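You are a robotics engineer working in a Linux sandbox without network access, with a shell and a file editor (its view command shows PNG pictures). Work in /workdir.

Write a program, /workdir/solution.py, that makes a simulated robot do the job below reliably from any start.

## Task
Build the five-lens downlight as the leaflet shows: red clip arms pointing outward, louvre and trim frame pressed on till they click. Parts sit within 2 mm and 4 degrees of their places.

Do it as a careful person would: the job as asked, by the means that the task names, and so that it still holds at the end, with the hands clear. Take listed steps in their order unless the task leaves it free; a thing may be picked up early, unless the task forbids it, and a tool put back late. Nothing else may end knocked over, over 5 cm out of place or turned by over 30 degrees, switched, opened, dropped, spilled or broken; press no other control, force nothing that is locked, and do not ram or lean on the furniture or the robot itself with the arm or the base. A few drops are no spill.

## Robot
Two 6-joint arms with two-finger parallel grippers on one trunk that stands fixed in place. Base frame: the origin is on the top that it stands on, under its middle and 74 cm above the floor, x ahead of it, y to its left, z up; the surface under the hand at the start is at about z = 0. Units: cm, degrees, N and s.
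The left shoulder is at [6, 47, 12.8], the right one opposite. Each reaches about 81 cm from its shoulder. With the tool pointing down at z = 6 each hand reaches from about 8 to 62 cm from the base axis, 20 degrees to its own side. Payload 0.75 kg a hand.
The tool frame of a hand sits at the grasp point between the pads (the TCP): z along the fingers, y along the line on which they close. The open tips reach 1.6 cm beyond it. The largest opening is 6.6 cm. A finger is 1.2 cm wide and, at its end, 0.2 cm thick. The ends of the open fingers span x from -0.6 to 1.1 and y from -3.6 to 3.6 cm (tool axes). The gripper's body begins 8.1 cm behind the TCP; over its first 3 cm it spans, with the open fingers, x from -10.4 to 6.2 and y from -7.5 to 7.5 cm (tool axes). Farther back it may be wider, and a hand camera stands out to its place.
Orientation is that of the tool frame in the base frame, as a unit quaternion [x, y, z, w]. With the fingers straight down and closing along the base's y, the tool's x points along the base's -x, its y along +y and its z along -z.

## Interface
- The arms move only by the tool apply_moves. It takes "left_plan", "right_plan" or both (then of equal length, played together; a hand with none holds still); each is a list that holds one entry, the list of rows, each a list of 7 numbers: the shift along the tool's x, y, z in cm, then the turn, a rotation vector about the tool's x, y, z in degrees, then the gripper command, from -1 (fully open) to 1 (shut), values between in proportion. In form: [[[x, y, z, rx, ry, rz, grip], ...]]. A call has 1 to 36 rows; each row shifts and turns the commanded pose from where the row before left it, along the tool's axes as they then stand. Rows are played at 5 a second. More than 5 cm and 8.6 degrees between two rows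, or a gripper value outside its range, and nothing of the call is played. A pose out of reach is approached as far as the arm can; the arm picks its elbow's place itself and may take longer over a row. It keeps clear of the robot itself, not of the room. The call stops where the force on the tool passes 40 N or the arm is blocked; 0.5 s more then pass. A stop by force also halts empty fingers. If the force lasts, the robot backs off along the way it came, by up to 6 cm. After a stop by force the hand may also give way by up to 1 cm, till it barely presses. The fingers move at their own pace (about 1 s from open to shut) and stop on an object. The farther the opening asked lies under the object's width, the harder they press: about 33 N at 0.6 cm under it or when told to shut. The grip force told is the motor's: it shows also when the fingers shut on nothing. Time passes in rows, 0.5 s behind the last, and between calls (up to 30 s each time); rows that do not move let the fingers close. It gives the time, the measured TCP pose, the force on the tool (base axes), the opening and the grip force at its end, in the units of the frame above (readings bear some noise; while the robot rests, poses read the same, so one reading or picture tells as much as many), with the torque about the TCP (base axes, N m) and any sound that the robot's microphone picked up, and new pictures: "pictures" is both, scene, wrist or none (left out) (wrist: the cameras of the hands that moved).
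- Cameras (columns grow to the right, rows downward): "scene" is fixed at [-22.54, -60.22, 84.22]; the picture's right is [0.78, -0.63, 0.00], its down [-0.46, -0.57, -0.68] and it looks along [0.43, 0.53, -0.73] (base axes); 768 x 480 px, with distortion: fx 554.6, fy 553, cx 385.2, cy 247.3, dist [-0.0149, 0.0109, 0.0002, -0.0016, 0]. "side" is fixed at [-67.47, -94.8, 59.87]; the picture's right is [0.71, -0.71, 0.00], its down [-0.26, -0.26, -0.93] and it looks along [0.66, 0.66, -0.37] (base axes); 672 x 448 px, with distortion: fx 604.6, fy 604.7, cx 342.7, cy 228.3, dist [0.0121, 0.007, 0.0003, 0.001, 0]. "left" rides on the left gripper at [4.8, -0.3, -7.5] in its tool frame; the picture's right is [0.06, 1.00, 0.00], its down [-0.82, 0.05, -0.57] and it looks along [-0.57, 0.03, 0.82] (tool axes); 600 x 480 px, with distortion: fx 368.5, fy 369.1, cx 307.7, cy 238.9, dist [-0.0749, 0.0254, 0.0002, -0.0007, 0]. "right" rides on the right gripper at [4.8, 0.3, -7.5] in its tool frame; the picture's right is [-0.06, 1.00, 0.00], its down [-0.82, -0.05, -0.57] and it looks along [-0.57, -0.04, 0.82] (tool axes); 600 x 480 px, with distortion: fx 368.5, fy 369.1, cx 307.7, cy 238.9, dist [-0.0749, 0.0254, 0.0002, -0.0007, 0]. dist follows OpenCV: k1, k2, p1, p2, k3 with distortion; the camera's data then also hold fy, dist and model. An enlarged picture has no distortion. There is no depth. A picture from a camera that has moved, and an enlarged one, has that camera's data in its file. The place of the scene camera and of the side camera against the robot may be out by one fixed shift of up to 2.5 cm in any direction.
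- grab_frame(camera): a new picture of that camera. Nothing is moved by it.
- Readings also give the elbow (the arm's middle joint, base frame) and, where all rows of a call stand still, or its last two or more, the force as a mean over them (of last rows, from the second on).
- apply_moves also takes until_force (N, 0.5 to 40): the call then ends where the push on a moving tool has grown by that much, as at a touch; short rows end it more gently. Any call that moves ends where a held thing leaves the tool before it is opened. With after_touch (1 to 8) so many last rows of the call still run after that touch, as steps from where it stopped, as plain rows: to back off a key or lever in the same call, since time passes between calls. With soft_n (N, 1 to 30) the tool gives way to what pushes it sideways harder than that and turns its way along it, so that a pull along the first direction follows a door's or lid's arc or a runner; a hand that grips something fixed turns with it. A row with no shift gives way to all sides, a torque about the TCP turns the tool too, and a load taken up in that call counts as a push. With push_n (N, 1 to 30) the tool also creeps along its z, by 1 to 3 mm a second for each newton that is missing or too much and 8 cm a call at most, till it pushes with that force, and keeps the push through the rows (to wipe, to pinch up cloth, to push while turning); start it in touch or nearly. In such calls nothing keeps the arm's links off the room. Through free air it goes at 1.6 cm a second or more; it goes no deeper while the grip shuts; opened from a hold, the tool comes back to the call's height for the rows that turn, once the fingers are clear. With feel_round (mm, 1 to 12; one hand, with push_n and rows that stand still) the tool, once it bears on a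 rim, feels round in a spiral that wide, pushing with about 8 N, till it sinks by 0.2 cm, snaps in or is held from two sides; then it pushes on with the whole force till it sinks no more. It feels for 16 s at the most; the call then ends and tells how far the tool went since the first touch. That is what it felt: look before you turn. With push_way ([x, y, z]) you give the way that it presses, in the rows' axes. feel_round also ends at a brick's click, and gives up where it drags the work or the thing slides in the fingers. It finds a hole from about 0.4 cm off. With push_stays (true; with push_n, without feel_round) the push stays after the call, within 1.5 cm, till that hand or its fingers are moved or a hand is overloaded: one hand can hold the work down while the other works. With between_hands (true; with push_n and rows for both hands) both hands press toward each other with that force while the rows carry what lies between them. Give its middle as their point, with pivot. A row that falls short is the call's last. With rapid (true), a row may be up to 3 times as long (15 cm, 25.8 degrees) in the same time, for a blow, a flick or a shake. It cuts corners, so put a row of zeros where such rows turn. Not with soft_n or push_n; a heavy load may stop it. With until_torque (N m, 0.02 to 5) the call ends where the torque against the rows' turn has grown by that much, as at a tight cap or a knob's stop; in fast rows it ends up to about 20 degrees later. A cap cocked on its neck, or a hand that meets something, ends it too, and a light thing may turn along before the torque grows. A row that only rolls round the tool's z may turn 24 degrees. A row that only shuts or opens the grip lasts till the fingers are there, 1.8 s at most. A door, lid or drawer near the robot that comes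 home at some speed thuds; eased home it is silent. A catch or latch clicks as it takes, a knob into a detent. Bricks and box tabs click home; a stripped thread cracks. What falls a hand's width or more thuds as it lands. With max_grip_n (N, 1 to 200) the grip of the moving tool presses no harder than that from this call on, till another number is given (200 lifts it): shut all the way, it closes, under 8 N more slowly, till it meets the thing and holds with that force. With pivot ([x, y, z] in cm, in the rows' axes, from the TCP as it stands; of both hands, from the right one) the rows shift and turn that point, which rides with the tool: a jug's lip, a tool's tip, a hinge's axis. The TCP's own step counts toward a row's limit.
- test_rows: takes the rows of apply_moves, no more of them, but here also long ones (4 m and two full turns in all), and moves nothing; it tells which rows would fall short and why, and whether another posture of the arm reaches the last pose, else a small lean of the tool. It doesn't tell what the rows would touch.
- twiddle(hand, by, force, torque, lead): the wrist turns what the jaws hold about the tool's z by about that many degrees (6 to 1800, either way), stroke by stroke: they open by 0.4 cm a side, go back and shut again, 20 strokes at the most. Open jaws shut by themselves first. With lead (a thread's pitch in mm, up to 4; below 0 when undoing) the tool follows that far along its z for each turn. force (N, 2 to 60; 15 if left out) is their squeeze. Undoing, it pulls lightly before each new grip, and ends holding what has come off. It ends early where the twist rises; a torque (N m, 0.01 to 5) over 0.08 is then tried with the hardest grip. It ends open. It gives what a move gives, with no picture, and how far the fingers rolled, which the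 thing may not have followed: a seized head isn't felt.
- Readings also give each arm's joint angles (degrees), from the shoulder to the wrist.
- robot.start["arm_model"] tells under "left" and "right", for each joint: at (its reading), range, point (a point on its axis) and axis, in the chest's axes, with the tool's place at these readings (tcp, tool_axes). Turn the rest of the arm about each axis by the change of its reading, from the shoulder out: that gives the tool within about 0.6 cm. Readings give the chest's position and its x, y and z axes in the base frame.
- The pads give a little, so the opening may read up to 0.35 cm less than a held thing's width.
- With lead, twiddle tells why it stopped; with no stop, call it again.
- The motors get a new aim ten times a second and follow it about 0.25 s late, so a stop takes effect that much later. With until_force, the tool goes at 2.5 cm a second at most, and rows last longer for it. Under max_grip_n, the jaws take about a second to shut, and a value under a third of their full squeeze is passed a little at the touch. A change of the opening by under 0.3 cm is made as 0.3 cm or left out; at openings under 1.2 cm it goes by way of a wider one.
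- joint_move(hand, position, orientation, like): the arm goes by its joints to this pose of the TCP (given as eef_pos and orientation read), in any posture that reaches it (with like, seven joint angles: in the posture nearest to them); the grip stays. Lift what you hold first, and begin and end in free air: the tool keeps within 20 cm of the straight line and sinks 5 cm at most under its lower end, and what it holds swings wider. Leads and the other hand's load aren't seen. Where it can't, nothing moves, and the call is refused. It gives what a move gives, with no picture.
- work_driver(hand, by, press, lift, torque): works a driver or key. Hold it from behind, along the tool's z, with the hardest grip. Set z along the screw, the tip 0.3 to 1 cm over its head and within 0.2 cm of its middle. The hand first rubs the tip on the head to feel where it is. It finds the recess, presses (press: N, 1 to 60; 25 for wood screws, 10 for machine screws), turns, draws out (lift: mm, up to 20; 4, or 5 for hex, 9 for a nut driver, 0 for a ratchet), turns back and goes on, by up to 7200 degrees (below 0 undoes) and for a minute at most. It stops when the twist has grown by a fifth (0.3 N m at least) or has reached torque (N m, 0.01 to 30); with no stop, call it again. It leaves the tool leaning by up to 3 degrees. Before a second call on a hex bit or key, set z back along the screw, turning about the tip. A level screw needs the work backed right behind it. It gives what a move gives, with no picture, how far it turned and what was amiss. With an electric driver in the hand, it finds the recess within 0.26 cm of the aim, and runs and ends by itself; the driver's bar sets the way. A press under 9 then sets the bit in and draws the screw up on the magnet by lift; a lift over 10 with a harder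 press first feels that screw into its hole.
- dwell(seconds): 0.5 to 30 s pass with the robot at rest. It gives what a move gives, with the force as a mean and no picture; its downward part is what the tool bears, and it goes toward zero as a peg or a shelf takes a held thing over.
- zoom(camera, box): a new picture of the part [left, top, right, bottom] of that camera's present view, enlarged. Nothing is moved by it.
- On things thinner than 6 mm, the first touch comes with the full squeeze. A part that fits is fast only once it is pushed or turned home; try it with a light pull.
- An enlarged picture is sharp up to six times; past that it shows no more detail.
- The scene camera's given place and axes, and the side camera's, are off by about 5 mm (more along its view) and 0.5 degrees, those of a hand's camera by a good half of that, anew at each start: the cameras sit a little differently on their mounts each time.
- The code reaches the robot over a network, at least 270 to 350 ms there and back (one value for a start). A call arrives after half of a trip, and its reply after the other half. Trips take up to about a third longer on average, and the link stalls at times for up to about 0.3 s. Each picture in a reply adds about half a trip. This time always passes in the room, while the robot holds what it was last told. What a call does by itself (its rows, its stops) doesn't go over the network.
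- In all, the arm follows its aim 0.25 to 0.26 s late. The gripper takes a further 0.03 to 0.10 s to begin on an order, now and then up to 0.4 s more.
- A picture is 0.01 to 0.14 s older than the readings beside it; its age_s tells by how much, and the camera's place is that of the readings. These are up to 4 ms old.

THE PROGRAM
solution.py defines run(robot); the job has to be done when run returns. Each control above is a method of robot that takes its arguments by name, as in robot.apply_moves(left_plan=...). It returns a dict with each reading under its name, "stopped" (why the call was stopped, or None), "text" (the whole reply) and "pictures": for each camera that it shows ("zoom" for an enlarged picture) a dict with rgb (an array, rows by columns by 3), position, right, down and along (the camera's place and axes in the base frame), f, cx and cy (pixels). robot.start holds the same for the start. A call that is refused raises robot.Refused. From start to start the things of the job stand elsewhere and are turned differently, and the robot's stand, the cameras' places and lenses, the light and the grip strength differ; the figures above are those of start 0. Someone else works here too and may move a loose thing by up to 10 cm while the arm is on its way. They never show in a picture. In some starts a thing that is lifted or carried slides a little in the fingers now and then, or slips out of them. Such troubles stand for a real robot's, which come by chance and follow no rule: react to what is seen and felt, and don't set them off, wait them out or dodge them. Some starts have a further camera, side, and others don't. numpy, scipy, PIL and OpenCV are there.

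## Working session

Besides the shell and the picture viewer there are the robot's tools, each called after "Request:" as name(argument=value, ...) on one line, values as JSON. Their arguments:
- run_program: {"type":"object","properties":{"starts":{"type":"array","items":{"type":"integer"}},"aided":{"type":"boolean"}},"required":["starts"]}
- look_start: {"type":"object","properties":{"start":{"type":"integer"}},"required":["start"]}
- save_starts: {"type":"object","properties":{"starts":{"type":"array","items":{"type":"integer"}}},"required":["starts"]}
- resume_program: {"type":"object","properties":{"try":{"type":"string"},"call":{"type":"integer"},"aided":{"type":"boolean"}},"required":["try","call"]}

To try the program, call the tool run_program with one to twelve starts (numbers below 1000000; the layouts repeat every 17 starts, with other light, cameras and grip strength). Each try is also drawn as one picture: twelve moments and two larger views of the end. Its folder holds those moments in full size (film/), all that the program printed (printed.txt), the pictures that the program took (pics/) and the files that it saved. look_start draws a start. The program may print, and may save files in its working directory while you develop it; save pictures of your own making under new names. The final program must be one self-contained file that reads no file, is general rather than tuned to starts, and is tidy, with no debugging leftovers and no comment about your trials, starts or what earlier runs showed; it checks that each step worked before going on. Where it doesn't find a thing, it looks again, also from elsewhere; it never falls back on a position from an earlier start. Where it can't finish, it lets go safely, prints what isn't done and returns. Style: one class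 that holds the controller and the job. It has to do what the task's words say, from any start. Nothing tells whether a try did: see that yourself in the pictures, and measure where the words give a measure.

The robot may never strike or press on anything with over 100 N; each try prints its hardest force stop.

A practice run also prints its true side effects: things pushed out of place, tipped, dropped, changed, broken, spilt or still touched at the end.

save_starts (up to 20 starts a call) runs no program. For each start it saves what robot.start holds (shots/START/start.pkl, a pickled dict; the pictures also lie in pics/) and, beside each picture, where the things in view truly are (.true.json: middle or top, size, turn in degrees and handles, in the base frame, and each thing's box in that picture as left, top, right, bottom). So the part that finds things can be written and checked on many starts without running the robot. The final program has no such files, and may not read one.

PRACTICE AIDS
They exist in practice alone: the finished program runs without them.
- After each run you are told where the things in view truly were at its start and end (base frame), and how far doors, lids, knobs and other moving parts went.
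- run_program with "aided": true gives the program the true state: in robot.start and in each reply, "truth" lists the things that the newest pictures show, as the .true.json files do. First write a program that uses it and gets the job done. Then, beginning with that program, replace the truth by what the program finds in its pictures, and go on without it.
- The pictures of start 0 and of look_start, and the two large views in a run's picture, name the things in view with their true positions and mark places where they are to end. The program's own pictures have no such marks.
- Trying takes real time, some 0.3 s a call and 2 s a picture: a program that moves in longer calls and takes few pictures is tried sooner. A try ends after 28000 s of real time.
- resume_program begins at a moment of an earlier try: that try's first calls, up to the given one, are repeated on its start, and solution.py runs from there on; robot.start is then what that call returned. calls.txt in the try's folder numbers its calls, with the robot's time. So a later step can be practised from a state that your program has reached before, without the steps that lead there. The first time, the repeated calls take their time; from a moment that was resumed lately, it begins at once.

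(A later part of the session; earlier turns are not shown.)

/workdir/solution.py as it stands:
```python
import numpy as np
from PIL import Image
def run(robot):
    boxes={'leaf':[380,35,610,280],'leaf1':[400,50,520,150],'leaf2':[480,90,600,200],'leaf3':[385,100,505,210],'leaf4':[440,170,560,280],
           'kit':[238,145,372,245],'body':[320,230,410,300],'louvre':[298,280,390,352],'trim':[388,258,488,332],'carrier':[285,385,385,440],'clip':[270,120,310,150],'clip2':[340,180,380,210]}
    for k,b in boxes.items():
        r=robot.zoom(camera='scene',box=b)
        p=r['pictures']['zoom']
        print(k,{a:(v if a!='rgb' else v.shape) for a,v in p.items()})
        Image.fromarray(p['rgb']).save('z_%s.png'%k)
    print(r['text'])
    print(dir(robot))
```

View /workdir/runs/002_start0/film.png

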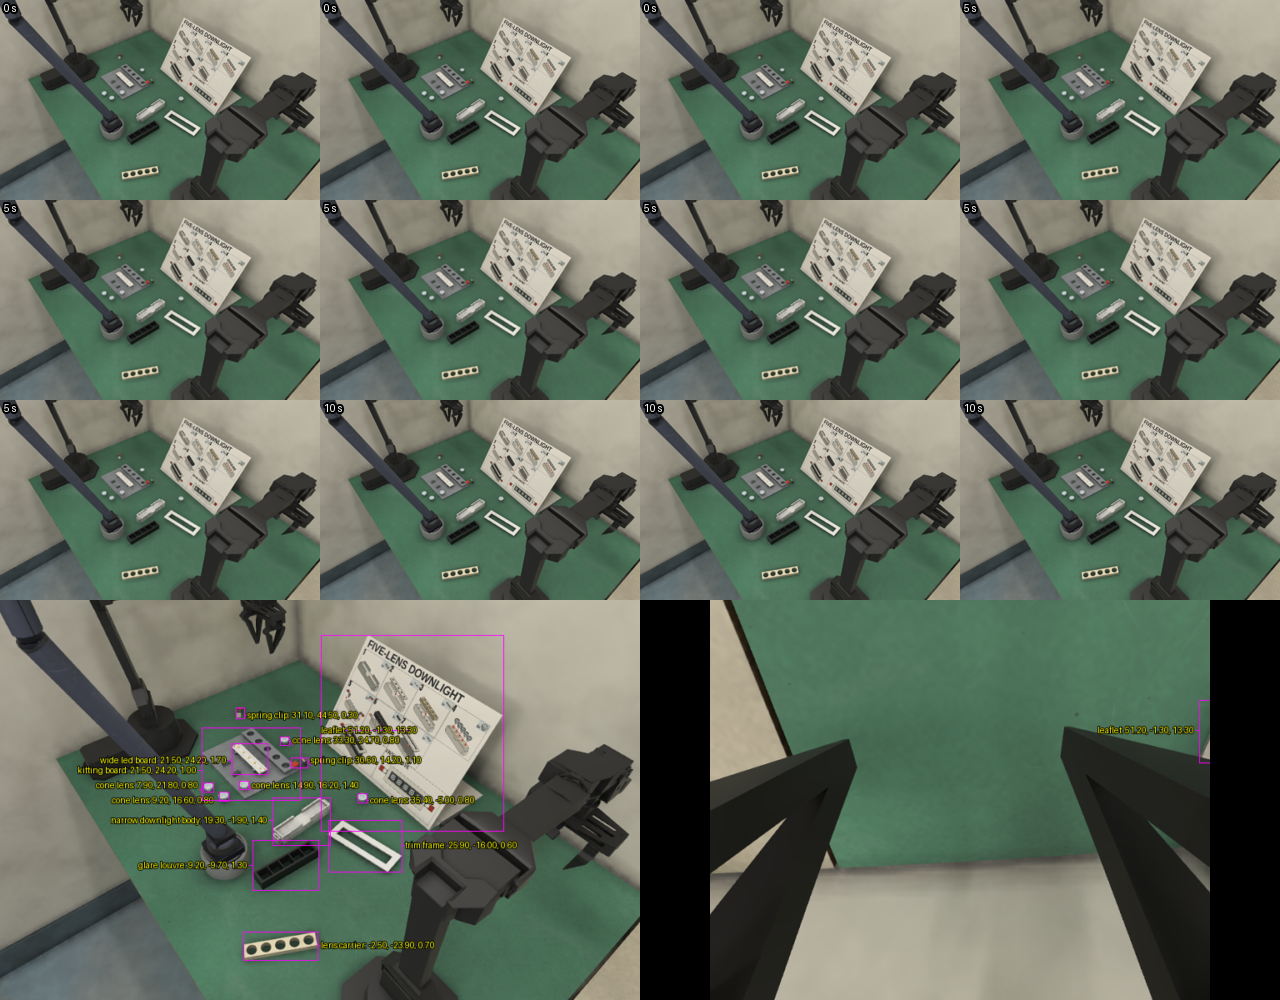

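View /workdir/v/m0.png

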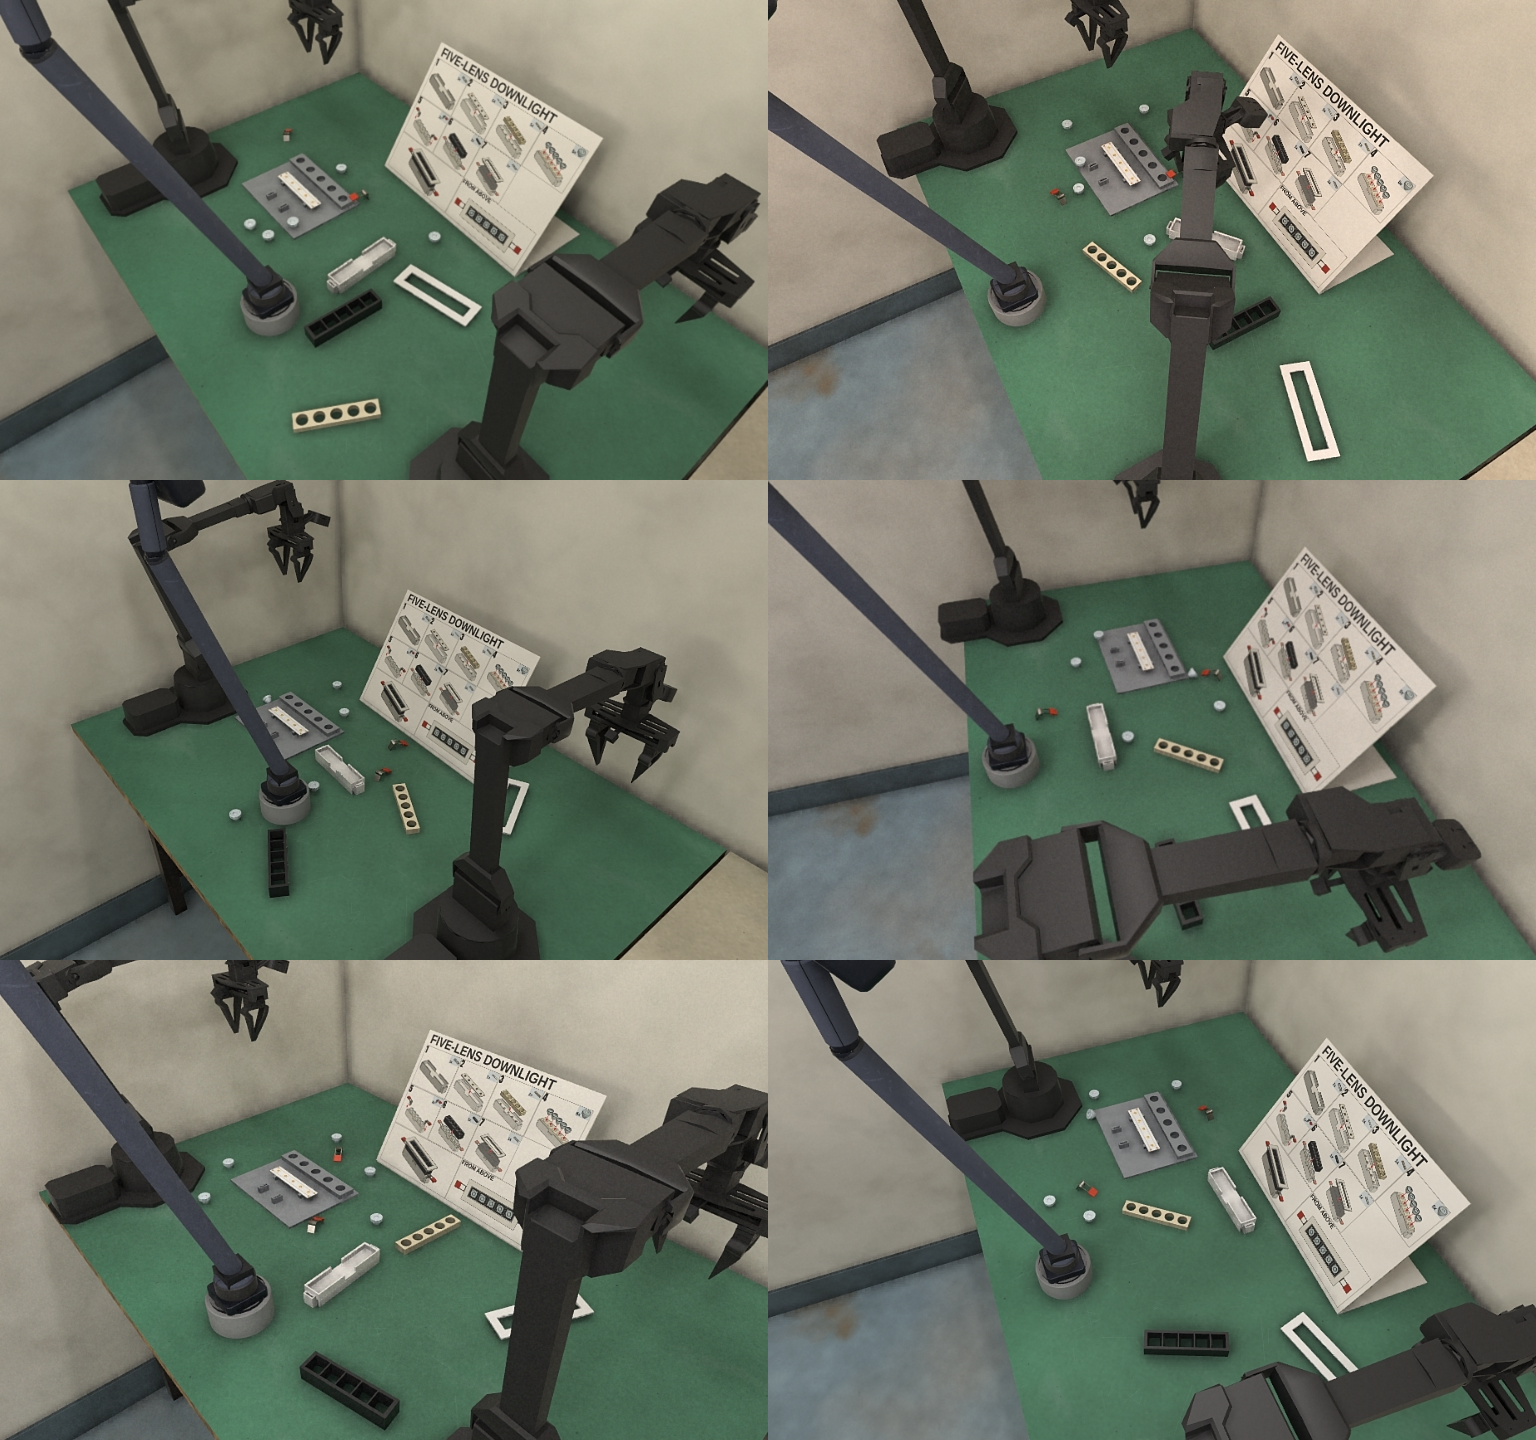

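```bash
cd /workdir; cat > dev/mont.py <<'E'
import sys
from PIL import Image, ImageDraw
def mont(files,out,cols=2,scale=1.0,label=True):
    ims=[Image.open(f).convert('RGB') if isinstance(f,str) else Image.fromarray(f) for f in files]
    if scale!=1: ims=[i.resize((int(i.width*scale),int(i.height*scale)),Image.LANCZOS) for i in ims]
    w=max(i.width for i in ims);h=max(i.height for i in ims)
    rows=(len(ims)+cols-1)//cols
    W=Image.new('RGB',(w*cols,h*rows))
    for k,i in enumerate(ims):
        if label and isinstance(files[k],str): ImageDraw.Draw(i).text((3,3),files[k].split('/')[-1],fill=(255,255,0))
        W.paste(i,((k%cols)*w,(k//cols)*h))
    W.save(out)
if __name__=='__main__':
    mont(sys.argv[4:],sys.argv[1],int(sys.argv[2]),float(sys.argv[3]))
E
R=runs/002_start0; python3 dev/mont.py v/a.png 2 1 $R/z_leaf[1-4].png;  python3 dev/mont.py v/b.png 2 1 $R/z_{kit,body,louvre,trim,carrier,clip2}.png
```

```text
(no output)
```

View /workdir/v/a.png

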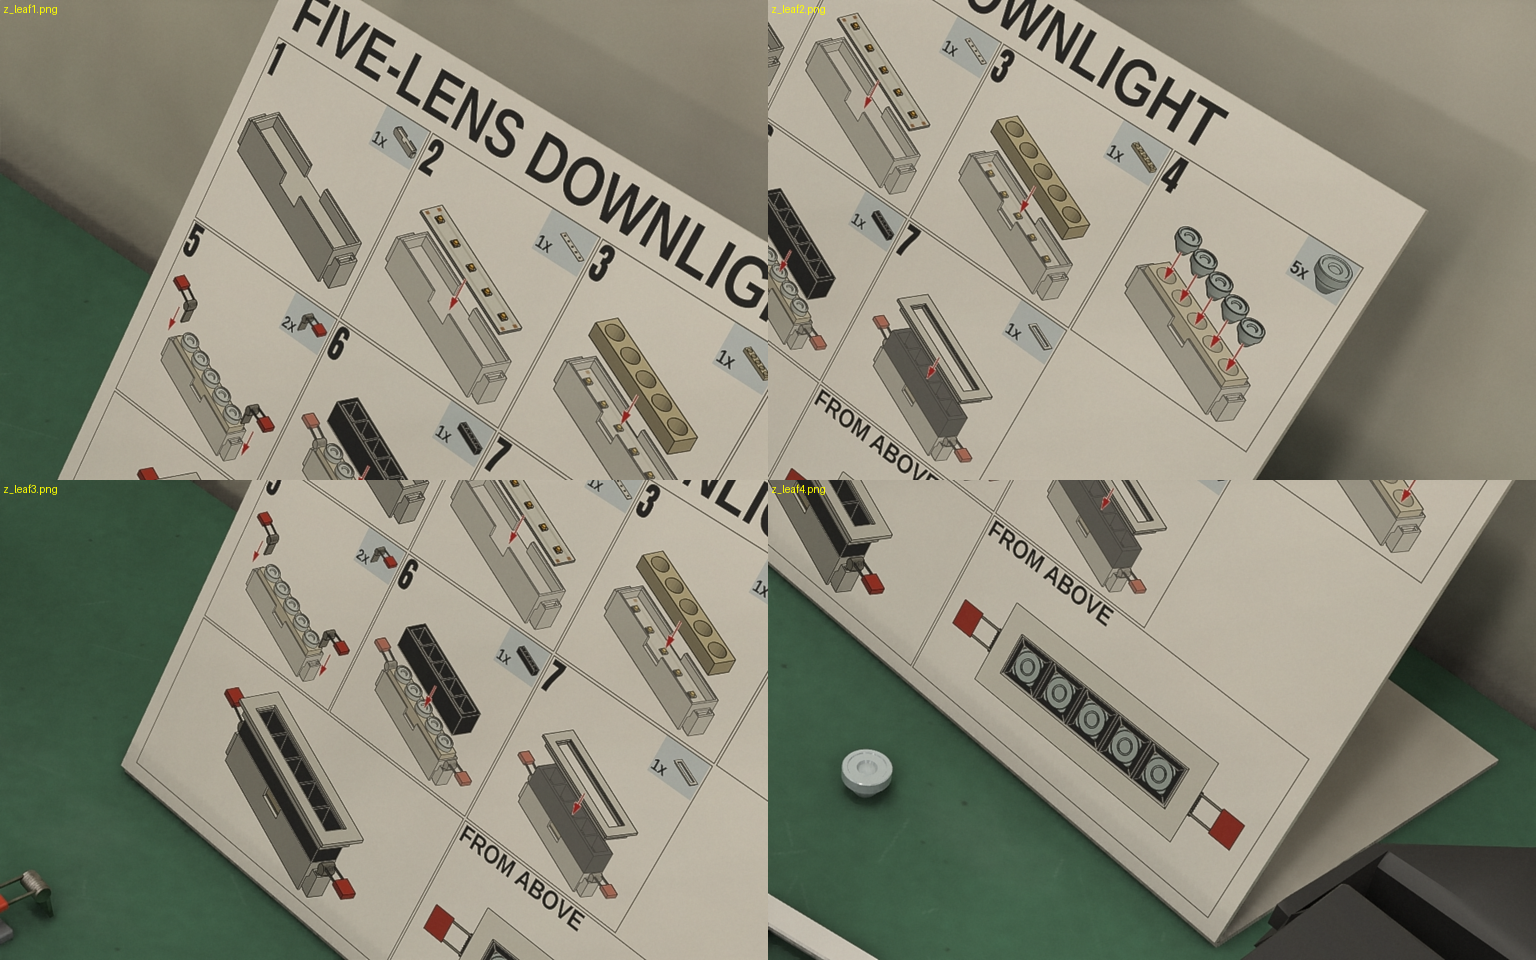

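View /workdir/v/b.png

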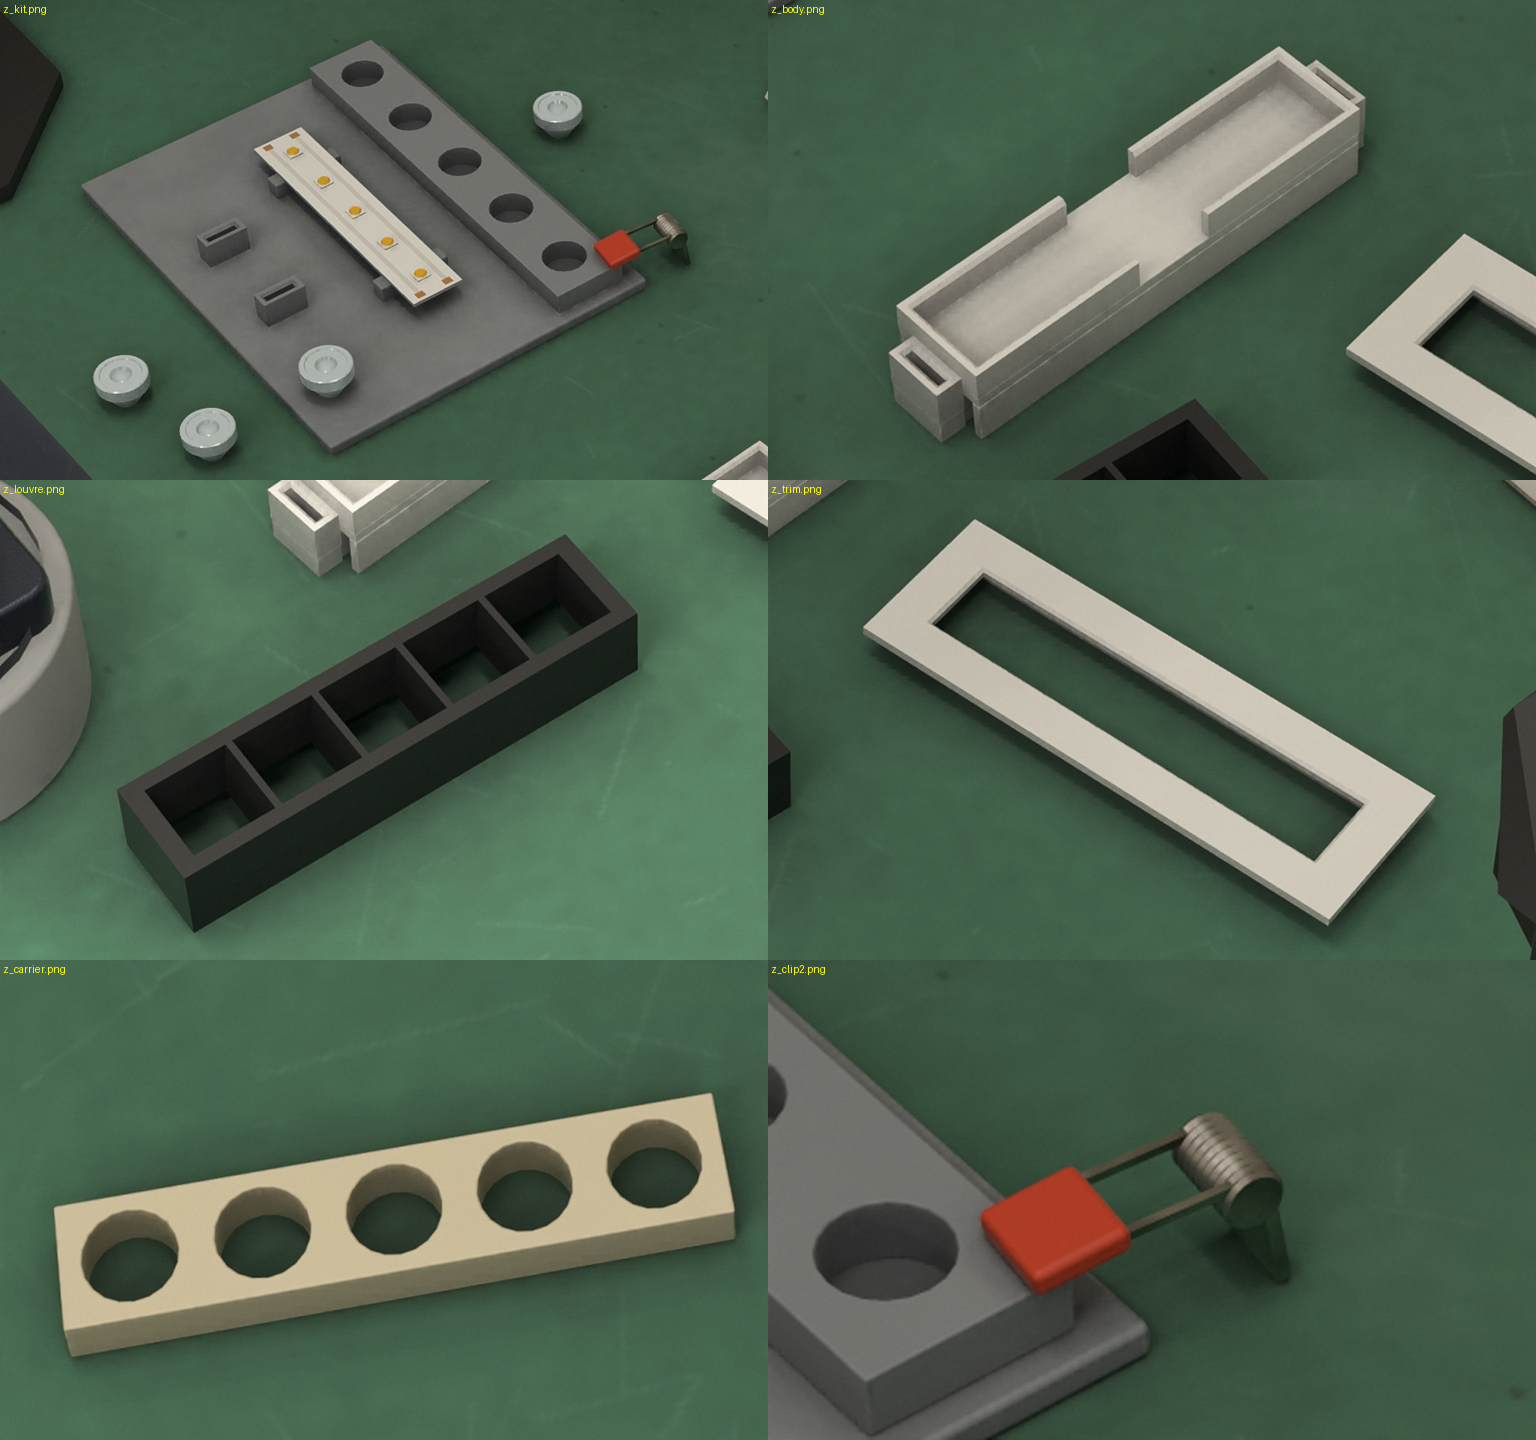

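```bash
cd /workdir; cat > dev/base0.py <<'E'
import numpy as np, pickle, time
from scipy.spatial.transform import Rotation as Rot
np.set_printoptions(precision=2,suppress=True,linewidth=160)
def T(R=np.eye(3),p=(0,0,0)):
    M=np.eye(4);M[:3,:3]=R;M[:3,3]=p;return M
def rv(*v): return Rot.from_rotvec(np.radians(v)).as_matrix()
DOWN=np.diag([-1.,1,-1])
def down(p,yaw=0,pitch=0,roll=0): return T(rv(0,0,yaw)@DOWN@rv(0,pitch,0)@rv(roll,0,0),p)
def diff(A,B):
    return np.r_[B[:3,3]-A[:3,3],np.degrees(Rot.from_matrix(B[:3,:3]@A[:3,:3].T).as_rotvec())]
class Bot:
    def __init__(s,robot):
        s.r=robot;s.last=robot.start
        s.cmd={h:s.pose(h) for h in('left','right')};s.grip={'left':-1,'right':-1};s.log=[]
    def pose(s,h,r=None):
        r=r or s.last
        return T(Rot.from_quat(r[h+'_orientation']).as_matrix(),r[h+'_eef_pos'])
    def rows(s,A,B,g,step=4.,turn=7.,n=None):
        d=diff(A,B)
        n=n or max(1,int(np.ceil(max(np.linalg.norm(d[:3])/step,np.linalg.norm(d[3:])/turn))))
        out=[];P=A
        for i in range(1,n+1):
            Q=T(rv(*(d[3:]*i/n))@A[:3,:3],A[:3,3]+d[:3]*i/n)
            D=np.linalg.inv(P)@Q
            out.append([*map(float,D[:3,3]),*map(float,np.degrees(Rot.from_matrix(D[:3,:3]).as_rotvec())),float(g)]);P=Q
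        return out
    def go(s,h,B,g=None,step=4.,turn=7.,n=None,hold=0,**kw):
        if g is not None:s.grip[h]=g
        rows=s.rows(s.cmd[h],B,s.grip[h],step,turn,n)+[[0.]*6+[float(s.grip[h])]]*hold
        for i in range(0,len(rows),36):
            s.last=s.r.apply_moves(**{h+'_plan':[rows[i:i+36]]},**kw)
        s.cmd[h]=B
        s.log.append(('go',h,B,{k:v for k,v in s.last.items()}))
        return s.last
    def show(s,h,tag=''):
        r=s.last
        print(tag,'t',r['time_s'],'cmd',s.cmd[h][:3,3],'err',diff(s.cmd[h],s.pose(h)),'F',r[h+'_wrist_force'],'q',r[h+'_joint angles'],r['stopped'] or '')
    def snap(s,cam,box=None,tag=''):
        r=s.r.grab_frame(camera=cam) if box is None else s.r.zoom(camera=cam,box=box)
        p=r['pictures'][cam if box is None else 'zoom']
        s.log.append(('pic',cam,tag,p,{k:v for k,v in s.last.items() if k!='pictures'}))
        return p
    def save(s): pickle.dump(s.log,open('log.pkl','wb'))
E
cat dev/base0.py > solution.py; cat >> solution.py <<'E'
def run(robot):
    b=Bot(robot);h='left'
    b.go(h,b.cmd[h]);b.show(h,'zero');print(b.last['text']);print({k:v for k,v in b.last.items() if k!='text'})
    b.go(h,b.cmd[h]);b.show(h,'zero')
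    b.go(h,down([24,2,12],-70));b.show(h,'far');print(b.last['text'])
    for i in range(3):
        b.go(h,b.cmd[h]);b.show(h,'zero')
    b.last=robot.dwell(seconds=5);b.show(h,'dwell');print(b.last['text'])
    for ax in range(3):
        for sg,n in((1,8),(-1,14),(1,6)):
            for i in range(n):
                B=b.cmd[h].copy();B[ax,3]+=0.15*sg
                b.go(h,B);b.show(h,'ax%d %+d'%(ax,sg))
    for sg,n in((1,8),(-1,14),(1,6)):
        for i in range(n):
            B=b.cmd[h].copy();B[:3,:3]=rv(0,0,0.5*sg)@B[:3,:3]
            b.go(h,B);b.show(h,'yaw %+d'%(sg))
    print(robot.test_rows(left_plan=[[[0,0,5,0,0,0,-1],[-30,0,0,0,0,0,-1]]]))
    b.save()
E
```

```text
(no output)
```

Request:
run_program(starts=[0])

```text
start 0: the program ran to its end; ended at 139 s after 120 calls; force stops 0; side effects: none; picture: runs/003_start0/film.png
truly, at the start (base frame, cm): narrow downlight body middle [19.3, -1.9, 1.4], turned -176.0 degrees; wide led board middle [21.5, 24.2, 1.7], turned -90.0 degrees; lens carrier middle [-2.5, -23.9, 0.7], turned 152.0 degrees; cone lens middle [33.3, 24.7, 0.8], turned -153.0 degrees; cone lens middle [7.9, 21.8, 0.8], turned -21.0 degrees; cone lens middle [14.9, 16.2, 1.4], turned 179.0 degrees; cone lens middle [9.2, 16.6, 0.8], turned -97.0 degrees; cone lens middle [35.4, -5.0, 0.8], turned -3.0 degrees; spring clip middle [31.1, 44.5, 0.3], turned 49.0 degrees; spring clip middle [30.6, 14.2, 1.1], turned 173.0 degrees; glare louvre middle [9.2, -9.7, 1.3], turned -2.0 degrees; trim frame middle [25.9, -16.0, 0.6], turned -78.0 degrees; kitting board middle [21.5, 24.2, 1.0], turned -90.0 degrees; leaflet middle [51.2, -1.3, 13.3], turned -92.0 degrees
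truly, at the end (base frame, cm): narrow downlight body middle [19.3, -1.9, 1.4], turned -176.0 degrees; wide led board middle [21.5, 24.2, 1.7], turned -90.0 degrees; lens carrier middle [-2.5, -23.9, 0.7], turned 152.0 degrees; cone lens middle [33.3, 24.7, 0.8], turned -153.0 degrees; cone lens middle [7.9, 21.8, 0.8], turned -21.0 degrees; cone lens middle [14.9, 16.2, 1.4], turned 179.0 degrees; cone lens middle [9.2, 16.6, 0.8], turned -97.0 degrees; cone lens middle [35.4, -5.0, 0.8], turned -3.0 degrees; spring clip middle [31.1, 44.5, 0.3], turned 49.0 degrees; spring clip middle [30.6, 14.2, 1.1], turned 173.0 degrees; glare louvre middle [9.2, -9.7, 1.3], turned -2.0 degrees; trim frame middle [25.9, -16.0, 0.6], turned -78.0 degrees; kitting board middle [21.5, 24.2, 1.0], turned -90.0 degrees; leaflet middle [51.2, -1.3, 13.3], turned -92.0 degrees
[-1.2, 0.8, -1.0] q [68.3, 27.9, 0.0, 72.3, -1.0, 81.2, 0.1] 
yaw -1 t 123.7 cmd [24.  2. 12.] err [ 0.2   0.13 -0.73  1.49 -0.47  0.19] F [1.8, -3.8, 0.6] q [68.3, 27.9, 0.0, 72.3, -1.0, 81.0, -0.3] 
yaw -1 t 124.8 cmd [24.  2. 12.] err [ 0.2   0.13 -0.73  1.49 -0.47  0.12] F [0.9, -2.2, -0.9] q [68.3, 27.9, 0.0, 72.3, -1.0, 81.0, -1.0] 
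yaw -1 t 125.9 cmd [24.  2. 12.] err [ 0.22  0.17 -0.73  1.48 -0.48  0.2 ] F [-0.3, 1.2, -1.0] q [68.3, 27.9, 0.0, 72.3, -1.0, 81.0, -1.4] 
yaw -1 t 126.9 cmd [24.  2. 12.] err [ 0.23  0.15 -0.73  1.32 -0.51  0.45] F [2.1, -7.2, 0.3] q [68.3, 27.8, 0.0, 72.3, -1.0, 80.9, -1.7] 
yaw -1 t 128.0 cmd [24.  2. 12.] err [ 0.23  0.09 -0.73  1.25 -0.61  0.38] F [2.5, -6.0, 0.2] q [68.3, 27.8, 0.0, 72.4, -1.0, 80.8, -2.2] 
yaw -1 t 129.1 cmd [24.  2. 12.] err [ 0.24  0.06 -0.73  1.18 -0.71  0.4 ] F [2.2, -7.4, 0.7] q [68.3, 27.8, 0.0, 72.4, -1.0, 80.7, -2.7] 
yaw -1 t 130.1 cmd [24.  2. 12.] err [ 0.14  0.08 -0.74  1.29 -0.37  0.23] F [1.9, -6.3, 1.1] q [68.3, 27.8, 0.0, 72.4, -0.8, 80.9, -3.4] 
yaw -1 t 131.2 cmd [24.  2. 12.] err [ 0.19  0.2  -0.72  1.54 -0.42  0.48] F [-1.6, 2.4, -1.2] q [68.3, 27.8, 0.0, 72.4, -1.0, 81.1, -3.6] 
yaw -1 t 132.2 cmd [24.  2. 12.] err [ 0.18  0.19 -0.71  1.47 -0.52  0.41] F [-0.3, 0.6, -0.4] q [68.3, 27.8, 0.0, 72.4, -1.0, 81.1, -4.2] 
yaw +1 t 133.3 cmd [24.  2. 12.] err [ 0.18  0.19 -0.7   1.54 -0.42 -0.25] F [-0.6, 0.8, -0.8] q [68.3, 27.8, 0.0, 72.4, -1.0, 81.1, -4.4] 
yaw +1 t 134.3 cmd [24.  2. 12.] err [ 0.19  0.17 -0.69  1.38 -0.44 -0.5 ] F [0.5, -0.3, 0.0] q [68.3, 27.8, 0.0, 72.4, -1.0, 81.0, -4.1] 
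yaw +1 t 135.4 cmd [24.  2. 12.] err [ 0.19  0.17 -0.68  1.38 -0.43 -0.27] F [-0.6, 2.2, -1.6] q [68.3, 27.8, 0.0, 72.4, -1.0, 81.0, -3.3] 
yaw +1 t 136.5 cmd [24.  2. 12.] err [ 0.2   0.15 -0.67  1.32 -0.52 -0.52] F [0.3, -0.9, 0.0] q [68.3, 27.8, 0.0, 72.4, -1.0, 81.0, -3.1] 
yaw +1 t 137.7 cmd [24.  2. 12.] err [ 0.21  0.1  -0.69  1.23 -0.45 -0.38] F [0.6, -2.8, 1.8] q [68.3, 27.8, 0.0, 72.4, -0.9, 80.9, -2.5] 
yaw +1 t 138.7 cmd [24.  2. 12.] err [ 0.21  0.11 -0.69  1.32 -0.51 -0.05] F [2.3, -4.0, -0.1] q [68.3, 27.8, 0.0, 72.4, -0.9, 80.9, -1.7] 
{'stopped': None, 'text': 'left hand would fall short: row 2 (row 2: the arm is stretched; short by 19.7 cm and 0.0 degrees; no clear posture reaches the last pose from here)', 'left hand would fall short': 'row 2 (row 2: the arm is stretched; short by 19.7 cm and 0.0 degrees; no clear posture reaches the last pose from here)', 'pictures': {}}
```

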